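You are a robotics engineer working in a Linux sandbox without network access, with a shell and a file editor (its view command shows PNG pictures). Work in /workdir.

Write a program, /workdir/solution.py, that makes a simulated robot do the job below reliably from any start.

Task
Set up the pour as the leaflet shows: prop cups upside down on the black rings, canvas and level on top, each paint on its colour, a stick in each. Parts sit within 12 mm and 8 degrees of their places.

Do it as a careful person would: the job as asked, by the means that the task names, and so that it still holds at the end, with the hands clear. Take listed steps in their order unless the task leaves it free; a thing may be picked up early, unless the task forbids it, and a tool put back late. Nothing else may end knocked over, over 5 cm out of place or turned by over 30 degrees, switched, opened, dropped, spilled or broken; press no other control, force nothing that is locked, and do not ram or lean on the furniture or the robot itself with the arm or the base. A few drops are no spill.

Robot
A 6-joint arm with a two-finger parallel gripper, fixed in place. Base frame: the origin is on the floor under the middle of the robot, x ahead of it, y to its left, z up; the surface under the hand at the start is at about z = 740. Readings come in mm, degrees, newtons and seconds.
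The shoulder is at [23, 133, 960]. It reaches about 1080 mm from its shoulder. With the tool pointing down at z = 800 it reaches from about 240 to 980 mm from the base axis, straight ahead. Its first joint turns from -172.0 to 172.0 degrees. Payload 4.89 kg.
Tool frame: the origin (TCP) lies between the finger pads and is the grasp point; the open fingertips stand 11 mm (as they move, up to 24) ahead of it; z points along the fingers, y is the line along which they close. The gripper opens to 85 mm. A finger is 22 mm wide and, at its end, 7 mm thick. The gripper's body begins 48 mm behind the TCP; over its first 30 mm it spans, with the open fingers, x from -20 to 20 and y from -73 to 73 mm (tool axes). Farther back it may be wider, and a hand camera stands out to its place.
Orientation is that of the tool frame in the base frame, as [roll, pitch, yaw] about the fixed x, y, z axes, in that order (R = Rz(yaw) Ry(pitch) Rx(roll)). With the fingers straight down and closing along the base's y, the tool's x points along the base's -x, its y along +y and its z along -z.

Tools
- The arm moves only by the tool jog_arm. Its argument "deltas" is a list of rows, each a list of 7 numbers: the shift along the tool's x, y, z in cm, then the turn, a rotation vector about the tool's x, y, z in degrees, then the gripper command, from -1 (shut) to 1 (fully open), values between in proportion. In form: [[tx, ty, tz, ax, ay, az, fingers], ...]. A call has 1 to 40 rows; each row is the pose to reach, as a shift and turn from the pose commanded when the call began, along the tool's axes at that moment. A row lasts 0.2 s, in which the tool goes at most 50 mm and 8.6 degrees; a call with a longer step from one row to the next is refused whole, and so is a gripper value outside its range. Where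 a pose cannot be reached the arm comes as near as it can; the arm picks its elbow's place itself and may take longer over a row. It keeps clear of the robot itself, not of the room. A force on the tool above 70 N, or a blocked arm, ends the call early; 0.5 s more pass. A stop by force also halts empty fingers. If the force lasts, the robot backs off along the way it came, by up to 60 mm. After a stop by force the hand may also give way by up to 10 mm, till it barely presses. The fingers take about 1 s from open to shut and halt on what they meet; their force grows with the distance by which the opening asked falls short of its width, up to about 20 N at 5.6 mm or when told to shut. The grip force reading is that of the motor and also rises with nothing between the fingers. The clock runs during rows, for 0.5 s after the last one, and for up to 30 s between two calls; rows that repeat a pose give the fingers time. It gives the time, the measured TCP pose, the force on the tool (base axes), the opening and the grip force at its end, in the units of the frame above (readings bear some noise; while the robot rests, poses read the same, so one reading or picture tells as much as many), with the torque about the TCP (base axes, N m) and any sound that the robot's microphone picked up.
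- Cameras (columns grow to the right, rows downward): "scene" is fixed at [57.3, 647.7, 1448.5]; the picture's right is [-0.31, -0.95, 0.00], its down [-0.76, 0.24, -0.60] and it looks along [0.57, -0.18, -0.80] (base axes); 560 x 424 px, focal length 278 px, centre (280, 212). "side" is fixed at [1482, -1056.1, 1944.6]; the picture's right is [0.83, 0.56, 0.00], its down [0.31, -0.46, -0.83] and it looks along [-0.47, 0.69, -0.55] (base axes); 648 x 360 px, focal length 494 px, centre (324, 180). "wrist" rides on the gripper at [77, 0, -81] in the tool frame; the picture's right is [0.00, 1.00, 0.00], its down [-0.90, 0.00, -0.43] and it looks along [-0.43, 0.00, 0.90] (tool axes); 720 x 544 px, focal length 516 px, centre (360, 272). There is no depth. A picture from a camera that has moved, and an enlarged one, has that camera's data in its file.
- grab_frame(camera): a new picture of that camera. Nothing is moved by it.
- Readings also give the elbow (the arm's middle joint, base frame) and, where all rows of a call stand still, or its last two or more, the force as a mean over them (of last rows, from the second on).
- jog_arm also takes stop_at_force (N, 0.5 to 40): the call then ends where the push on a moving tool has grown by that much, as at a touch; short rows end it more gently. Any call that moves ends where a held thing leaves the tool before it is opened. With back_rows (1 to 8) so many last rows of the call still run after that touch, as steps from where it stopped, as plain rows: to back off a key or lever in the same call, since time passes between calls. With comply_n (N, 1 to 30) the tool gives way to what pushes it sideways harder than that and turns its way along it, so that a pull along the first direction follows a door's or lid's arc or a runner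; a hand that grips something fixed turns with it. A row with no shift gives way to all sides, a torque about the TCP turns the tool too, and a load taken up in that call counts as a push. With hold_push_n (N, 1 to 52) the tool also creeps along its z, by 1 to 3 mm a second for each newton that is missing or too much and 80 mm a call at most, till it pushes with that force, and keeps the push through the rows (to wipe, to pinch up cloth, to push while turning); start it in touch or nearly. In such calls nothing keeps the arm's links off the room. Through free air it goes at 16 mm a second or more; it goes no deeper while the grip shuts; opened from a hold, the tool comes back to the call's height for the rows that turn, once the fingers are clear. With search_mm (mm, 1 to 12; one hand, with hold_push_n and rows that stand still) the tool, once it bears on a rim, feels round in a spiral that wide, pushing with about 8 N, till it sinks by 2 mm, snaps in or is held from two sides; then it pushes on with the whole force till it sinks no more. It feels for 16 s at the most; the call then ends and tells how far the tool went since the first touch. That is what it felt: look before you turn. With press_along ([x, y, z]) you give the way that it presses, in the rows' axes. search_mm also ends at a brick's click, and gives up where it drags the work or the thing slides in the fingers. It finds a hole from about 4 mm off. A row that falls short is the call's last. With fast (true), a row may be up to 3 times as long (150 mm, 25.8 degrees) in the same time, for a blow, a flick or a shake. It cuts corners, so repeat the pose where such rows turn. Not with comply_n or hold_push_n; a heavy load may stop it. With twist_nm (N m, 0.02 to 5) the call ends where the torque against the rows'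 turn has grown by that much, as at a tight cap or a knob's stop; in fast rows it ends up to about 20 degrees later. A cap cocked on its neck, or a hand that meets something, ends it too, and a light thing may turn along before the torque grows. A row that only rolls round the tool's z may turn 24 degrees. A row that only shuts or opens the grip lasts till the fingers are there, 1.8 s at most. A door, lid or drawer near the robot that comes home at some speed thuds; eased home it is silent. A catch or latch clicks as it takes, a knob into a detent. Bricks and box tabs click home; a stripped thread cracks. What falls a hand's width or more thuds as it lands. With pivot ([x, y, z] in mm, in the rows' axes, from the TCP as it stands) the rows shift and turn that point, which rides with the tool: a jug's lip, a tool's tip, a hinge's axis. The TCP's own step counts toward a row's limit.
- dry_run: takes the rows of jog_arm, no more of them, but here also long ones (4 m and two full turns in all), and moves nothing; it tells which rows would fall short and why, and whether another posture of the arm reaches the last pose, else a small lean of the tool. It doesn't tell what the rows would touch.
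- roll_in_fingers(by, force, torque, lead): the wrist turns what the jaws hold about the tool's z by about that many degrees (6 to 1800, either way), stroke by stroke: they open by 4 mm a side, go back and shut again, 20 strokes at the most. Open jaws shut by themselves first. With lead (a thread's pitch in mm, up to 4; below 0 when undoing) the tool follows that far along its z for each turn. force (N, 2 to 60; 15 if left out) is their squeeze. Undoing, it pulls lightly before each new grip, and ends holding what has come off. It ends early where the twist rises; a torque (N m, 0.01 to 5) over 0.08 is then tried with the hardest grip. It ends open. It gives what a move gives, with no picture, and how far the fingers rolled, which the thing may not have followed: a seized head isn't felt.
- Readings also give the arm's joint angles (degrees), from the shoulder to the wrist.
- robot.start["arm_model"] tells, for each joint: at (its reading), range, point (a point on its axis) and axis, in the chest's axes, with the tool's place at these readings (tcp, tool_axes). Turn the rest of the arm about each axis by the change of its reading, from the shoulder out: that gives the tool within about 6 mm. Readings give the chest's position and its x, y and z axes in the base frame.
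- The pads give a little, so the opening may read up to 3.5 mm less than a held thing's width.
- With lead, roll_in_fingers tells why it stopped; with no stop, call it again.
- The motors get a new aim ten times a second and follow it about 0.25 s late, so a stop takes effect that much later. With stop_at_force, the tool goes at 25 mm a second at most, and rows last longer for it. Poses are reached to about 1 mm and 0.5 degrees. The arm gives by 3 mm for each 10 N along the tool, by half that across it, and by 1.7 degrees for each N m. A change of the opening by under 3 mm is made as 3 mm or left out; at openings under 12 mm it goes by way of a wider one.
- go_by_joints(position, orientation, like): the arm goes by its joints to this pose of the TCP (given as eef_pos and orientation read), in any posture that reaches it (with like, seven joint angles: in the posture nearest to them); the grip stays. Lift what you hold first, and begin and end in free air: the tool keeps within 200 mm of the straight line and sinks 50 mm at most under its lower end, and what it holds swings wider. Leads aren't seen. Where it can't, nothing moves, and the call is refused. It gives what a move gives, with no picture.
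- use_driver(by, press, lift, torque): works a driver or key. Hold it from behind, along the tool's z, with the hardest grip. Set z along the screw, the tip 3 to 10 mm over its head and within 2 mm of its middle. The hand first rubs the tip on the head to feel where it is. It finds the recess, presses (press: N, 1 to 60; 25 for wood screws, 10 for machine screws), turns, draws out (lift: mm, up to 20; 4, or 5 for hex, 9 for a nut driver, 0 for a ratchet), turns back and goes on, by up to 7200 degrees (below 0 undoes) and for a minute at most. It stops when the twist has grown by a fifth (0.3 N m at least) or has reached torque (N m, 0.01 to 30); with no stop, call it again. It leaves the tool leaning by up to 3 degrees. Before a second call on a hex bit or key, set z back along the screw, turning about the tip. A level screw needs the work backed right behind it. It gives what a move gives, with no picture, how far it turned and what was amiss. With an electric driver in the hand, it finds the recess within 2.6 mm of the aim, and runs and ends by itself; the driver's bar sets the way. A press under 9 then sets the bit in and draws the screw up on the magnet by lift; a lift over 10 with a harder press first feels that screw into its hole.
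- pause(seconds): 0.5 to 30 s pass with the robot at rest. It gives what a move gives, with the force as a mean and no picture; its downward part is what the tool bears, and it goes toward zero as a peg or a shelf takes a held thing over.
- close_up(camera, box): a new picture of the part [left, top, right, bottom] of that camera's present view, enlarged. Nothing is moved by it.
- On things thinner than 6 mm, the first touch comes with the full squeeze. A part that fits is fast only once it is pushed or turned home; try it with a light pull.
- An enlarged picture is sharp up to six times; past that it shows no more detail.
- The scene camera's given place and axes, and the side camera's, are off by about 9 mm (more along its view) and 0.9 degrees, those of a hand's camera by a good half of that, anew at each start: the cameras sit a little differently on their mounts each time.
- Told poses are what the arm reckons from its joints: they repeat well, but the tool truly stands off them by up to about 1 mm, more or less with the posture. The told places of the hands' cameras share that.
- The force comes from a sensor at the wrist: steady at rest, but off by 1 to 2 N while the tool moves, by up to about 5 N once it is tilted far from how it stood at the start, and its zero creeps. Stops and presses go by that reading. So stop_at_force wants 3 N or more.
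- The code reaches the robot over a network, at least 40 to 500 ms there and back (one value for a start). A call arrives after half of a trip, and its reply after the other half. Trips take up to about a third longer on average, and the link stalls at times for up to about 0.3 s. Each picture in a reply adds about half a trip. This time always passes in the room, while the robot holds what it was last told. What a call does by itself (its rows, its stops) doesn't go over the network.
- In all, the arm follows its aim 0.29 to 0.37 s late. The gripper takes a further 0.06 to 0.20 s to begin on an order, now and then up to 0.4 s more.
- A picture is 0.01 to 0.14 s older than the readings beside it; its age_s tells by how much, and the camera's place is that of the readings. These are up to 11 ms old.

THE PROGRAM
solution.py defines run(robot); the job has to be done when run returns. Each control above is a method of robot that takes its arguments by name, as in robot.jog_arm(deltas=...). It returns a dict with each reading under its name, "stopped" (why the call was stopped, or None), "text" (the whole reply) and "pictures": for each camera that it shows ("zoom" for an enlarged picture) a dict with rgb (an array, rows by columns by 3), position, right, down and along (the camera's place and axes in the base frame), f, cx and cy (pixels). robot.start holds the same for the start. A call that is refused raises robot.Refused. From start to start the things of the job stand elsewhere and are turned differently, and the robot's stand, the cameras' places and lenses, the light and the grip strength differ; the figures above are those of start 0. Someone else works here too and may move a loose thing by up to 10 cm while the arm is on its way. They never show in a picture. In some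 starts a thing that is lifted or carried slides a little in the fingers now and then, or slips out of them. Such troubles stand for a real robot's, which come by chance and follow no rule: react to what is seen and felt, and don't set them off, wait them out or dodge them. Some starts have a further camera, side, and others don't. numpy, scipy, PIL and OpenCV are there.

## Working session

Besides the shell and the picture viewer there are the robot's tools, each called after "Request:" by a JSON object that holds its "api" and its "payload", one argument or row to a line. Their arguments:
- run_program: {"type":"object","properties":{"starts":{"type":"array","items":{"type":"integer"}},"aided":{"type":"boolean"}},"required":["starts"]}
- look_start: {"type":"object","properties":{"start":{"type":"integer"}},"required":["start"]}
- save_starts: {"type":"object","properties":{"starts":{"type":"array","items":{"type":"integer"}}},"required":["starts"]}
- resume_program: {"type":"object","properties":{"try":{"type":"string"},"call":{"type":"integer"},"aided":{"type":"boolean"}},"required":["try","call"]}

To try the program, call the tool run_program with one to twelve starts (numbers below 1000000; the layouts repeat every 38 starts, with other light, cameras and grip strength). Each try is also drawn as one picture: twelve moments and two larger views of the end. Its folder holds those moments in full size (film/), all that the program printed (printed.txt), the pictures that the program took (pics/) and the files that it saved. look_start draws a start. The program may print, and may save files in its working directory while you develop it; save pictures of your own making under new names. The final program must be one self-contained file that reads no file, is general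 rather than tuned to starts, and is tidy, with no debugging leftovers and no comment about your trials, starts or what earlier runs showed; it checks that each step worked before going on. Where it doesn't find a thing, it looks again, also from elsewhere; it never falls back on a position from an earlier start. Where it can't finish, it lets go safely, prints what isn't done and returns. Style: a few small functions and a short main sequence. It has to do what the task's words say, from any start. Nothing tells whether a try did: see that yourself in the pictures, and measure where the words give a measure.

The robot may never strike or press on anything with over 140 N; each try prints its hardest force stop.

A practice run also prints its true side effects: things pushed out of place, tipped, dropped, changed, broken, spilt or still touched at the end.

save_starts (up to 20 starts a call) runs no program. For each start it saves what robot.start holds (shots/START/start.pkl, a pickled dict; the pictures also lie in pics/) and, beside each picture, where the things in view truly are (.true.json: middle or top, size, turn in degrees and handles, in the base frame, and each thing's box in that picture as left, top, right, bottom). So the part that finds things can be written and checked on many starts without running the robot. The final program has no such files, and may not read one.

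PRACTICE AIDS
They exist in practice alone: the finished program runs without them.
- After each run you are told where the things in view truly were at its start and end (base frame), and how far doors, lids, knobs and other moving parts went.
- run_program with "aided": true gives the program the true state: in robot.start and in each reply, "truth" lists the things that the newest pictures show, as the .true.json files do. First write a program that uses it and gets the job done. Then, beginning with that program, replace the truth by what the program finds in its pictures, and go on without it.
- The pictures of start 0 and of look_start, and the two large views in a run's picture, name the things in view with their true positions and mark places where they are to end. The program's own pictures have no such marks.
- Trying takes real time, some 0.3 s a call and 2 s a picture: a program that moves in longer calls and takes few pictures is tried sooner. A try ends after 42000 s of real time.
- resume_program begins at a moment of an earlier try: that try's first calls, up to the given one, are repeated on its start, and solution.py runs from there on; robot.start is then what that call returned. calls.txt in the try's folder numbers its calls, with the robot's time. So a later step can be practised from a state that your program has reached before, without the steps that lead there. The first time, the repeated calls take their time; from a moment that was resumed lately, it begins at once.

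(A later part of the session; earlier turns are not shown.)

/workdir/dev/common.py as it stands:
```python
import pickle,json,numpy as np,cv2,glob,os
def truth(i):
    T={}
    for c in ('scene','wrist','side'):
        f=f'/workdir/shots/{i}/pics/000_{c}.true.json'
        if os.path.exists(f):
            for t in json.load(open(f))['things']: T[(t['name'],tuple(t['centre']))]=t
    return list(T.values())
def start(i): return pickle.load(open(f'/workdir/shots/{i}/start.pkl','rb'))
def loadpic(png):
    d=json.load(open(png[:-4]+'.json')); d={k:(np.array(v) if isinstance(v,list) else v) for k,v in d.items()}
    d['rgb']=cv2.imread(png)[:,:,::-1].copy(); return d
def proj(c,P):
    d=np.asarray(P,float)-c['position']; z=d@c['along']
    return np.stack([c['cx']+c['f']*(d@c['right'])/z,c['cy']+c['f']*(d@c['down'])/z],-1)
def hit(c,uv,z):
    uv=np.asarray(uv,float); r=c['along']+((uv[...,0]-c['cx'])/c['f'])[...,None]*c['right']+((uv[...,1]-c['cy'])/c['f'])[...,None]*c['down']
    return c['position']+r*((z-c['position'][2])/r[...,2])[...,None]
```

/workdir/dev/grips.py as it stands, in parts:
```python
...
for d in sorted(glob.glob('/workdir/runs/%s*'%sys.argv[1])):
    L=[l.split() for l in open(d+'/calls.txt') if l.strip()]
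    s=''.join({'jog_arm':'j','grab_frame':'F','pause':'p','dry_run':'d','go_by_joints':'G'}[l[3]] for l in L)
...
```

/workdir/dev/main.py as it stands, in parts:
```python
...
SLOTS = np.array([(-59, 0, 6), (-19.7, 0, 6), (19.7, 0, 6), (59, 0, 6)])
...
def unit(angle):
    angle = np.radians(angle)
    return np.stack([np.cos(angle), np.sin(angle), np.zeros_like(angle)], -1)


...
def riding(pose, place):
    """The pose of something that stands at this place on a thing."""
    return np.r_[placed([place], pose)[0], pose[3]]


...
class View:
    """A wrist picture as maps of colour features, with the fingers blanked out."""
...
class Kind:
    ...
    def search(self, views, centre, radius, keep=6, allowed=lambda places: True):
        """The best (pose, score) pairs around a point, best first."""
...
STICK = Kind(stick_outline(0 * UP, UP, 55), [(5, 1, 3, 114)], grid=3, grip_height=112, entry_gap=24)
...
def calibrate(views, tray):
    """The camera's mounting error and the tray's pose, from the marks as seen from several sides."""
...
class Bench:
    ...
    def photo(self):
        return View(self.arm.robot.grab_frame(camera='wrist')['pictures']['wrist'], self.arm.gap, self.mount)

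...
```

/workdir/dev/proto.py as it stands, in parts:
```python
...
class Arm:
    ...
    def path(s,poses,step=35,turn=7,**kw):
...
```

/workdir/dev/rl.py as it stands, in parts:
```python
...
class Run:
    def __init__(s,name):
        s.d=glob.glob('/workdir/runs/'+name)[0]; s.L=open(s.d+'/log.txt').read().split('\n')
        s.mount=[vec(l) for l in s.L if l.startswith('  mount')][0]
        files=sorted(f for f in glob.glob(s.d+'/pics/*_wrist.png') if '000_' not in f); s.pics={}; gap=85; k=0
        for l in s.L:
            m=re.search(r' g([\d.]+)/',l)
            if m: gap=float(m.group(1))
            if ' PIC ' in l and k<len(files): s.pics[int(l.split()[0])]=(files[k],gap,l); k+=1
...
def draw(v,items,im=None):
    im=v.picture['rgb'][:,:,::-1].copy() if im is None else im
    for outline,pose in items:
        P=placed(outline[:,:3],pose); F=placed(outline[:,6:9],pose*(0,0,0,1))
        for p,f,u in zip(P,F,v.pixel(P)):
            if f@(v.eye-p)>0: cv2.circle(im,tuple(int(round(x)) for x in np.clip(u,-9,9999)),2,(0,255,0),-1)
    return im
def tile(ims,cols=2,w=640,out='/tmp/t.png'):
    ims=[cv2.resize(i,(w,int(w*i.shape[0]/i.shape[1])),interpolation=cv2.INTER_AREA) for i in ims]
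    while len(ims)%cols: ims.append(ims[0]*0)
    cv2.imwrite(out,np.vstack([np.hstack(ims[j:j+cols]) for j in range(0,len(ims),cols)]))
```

```bash
cd /workdir && python - <<'E'
import sys; sys.path.insert(0,'dev')
from rl import *
d='runs/061_start226'
L=[l.split() for l in open(d+'/calls.txt') if l.strip()]; F=[(int(l[0]),l[1]) for l in L if l[3]=='grab_frame']
fs=sorted(glob.glob(d+'/pics/*_wrist.png'))[1:]
V=[View(loadpic(f),85,np.zeros(6)) for f in fs[:12]]
m,t=calibrate(V,np.array([475,484,744,-40.])); print(m)
ims=[]
for n,h,slot in ((321,(789.7,301.7),3),(339,(793.1,299.4),2),(357,(793.3,298.9),1),(375,(798.4,294.6),0)):
    f=fs[[a for a,_ in F].index(n)]; v=View(loadpic(f),50,m); p=riding(np.array([*h,740,138.4]),SLOTS[slot])
    q,s=STICK.search([v],p,9,1)[0]; print(n,p,q,'%.2f'%s,'along %.1f across %.1f'%((q-p)[:3]@unit(-42),(q-p)[:3]@unit(48)))
    ims.append(draw(v,[(STICK.outline,q)]))
tile(ims,2,640)
E
awk '$1>=318 && $1<=340' runs/061_start226/calls.txt | tr '\n' ';'
```

```text
[ 1.9  0.3  4.8  0.1  0.2 -0.6]
321 [745.6 340.9 746.  138.4] [747.  340.  746.  138.4] 0.77 along 1.7 across 0.4
339 [778.4 312.5 746.  138.4] [777.1 314.1 746.  138.4] 0.72 along -2.0 across 0.3
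357 [808.  285.8 746.  138.4] [811.5 282.5 746.  138.4] 0.65 along 4.8 across -0.2
375 [842.5 255.4 746.  138.4] [846.8 251.8 746.  138.4] 0.66 along 5.6 across 0.2
318 760.5 s grab_frame;319 765.9 s jog_arm;320 767.1 s jog_arm;321 767.3 s grab_frame;322 768.8 s jog_arm;323 771.5 s jog_arm;324 773.1 s jog_arm;325 774.2 s pause;326 775.3 s pause;327 777.4 s jog_arm;328 782.0 s jog_arm;329 784.1 s jog_arm;330 785.9 s jog_arm;331 787.8 s jog_arm;332 789.2 s jog_arm;333 790.4 s pause;334 791.5 s pause;335 793.1 s jog_arm;336 793.2 s grab_frame;337 798.4 s jog_arm;338 799.6 s jog_arm;339 799.7 s grab_frame;340 801.3 s jog_arm;
```

View /tmp/t.png

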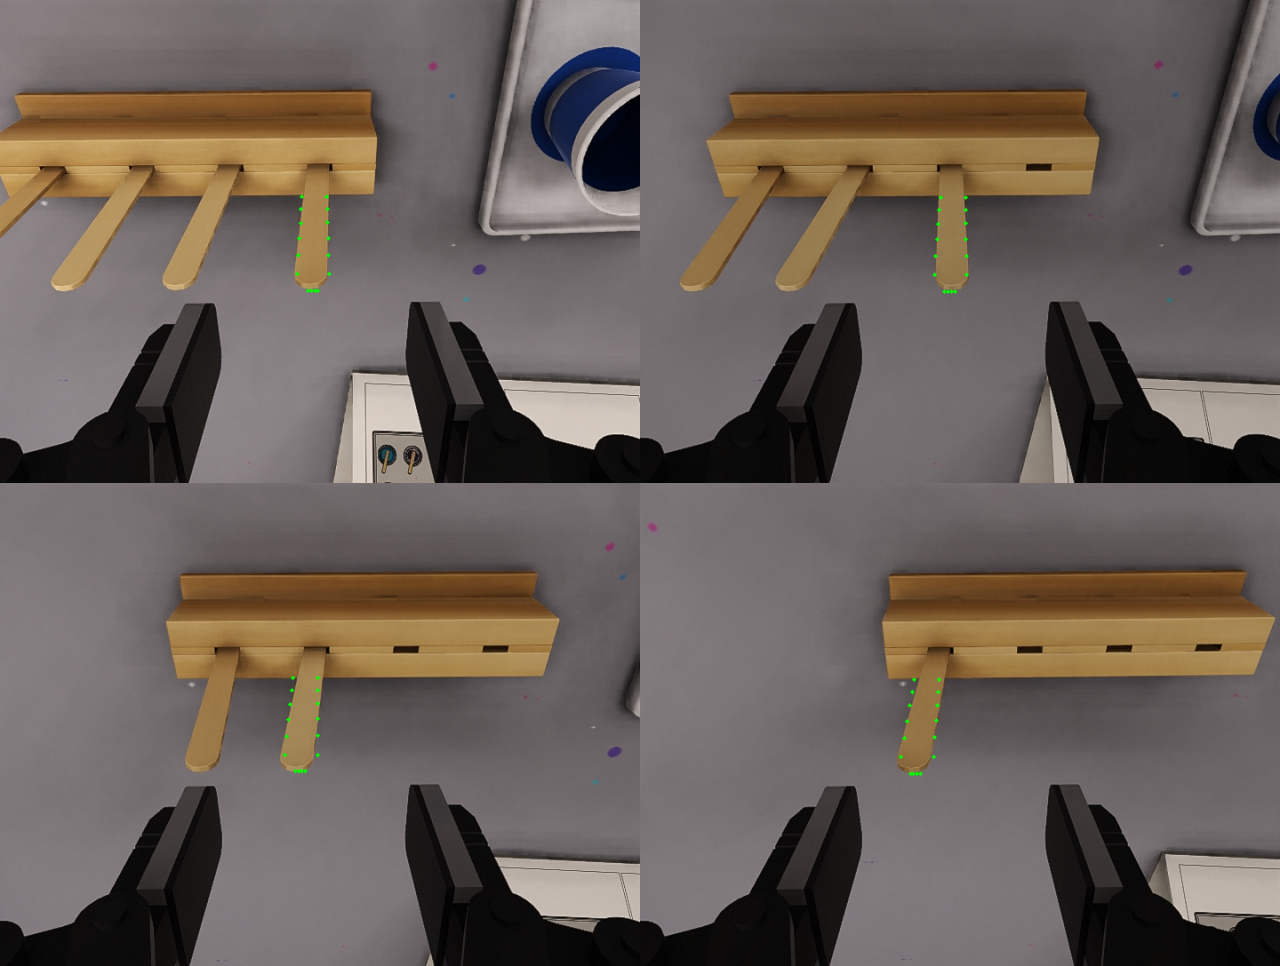

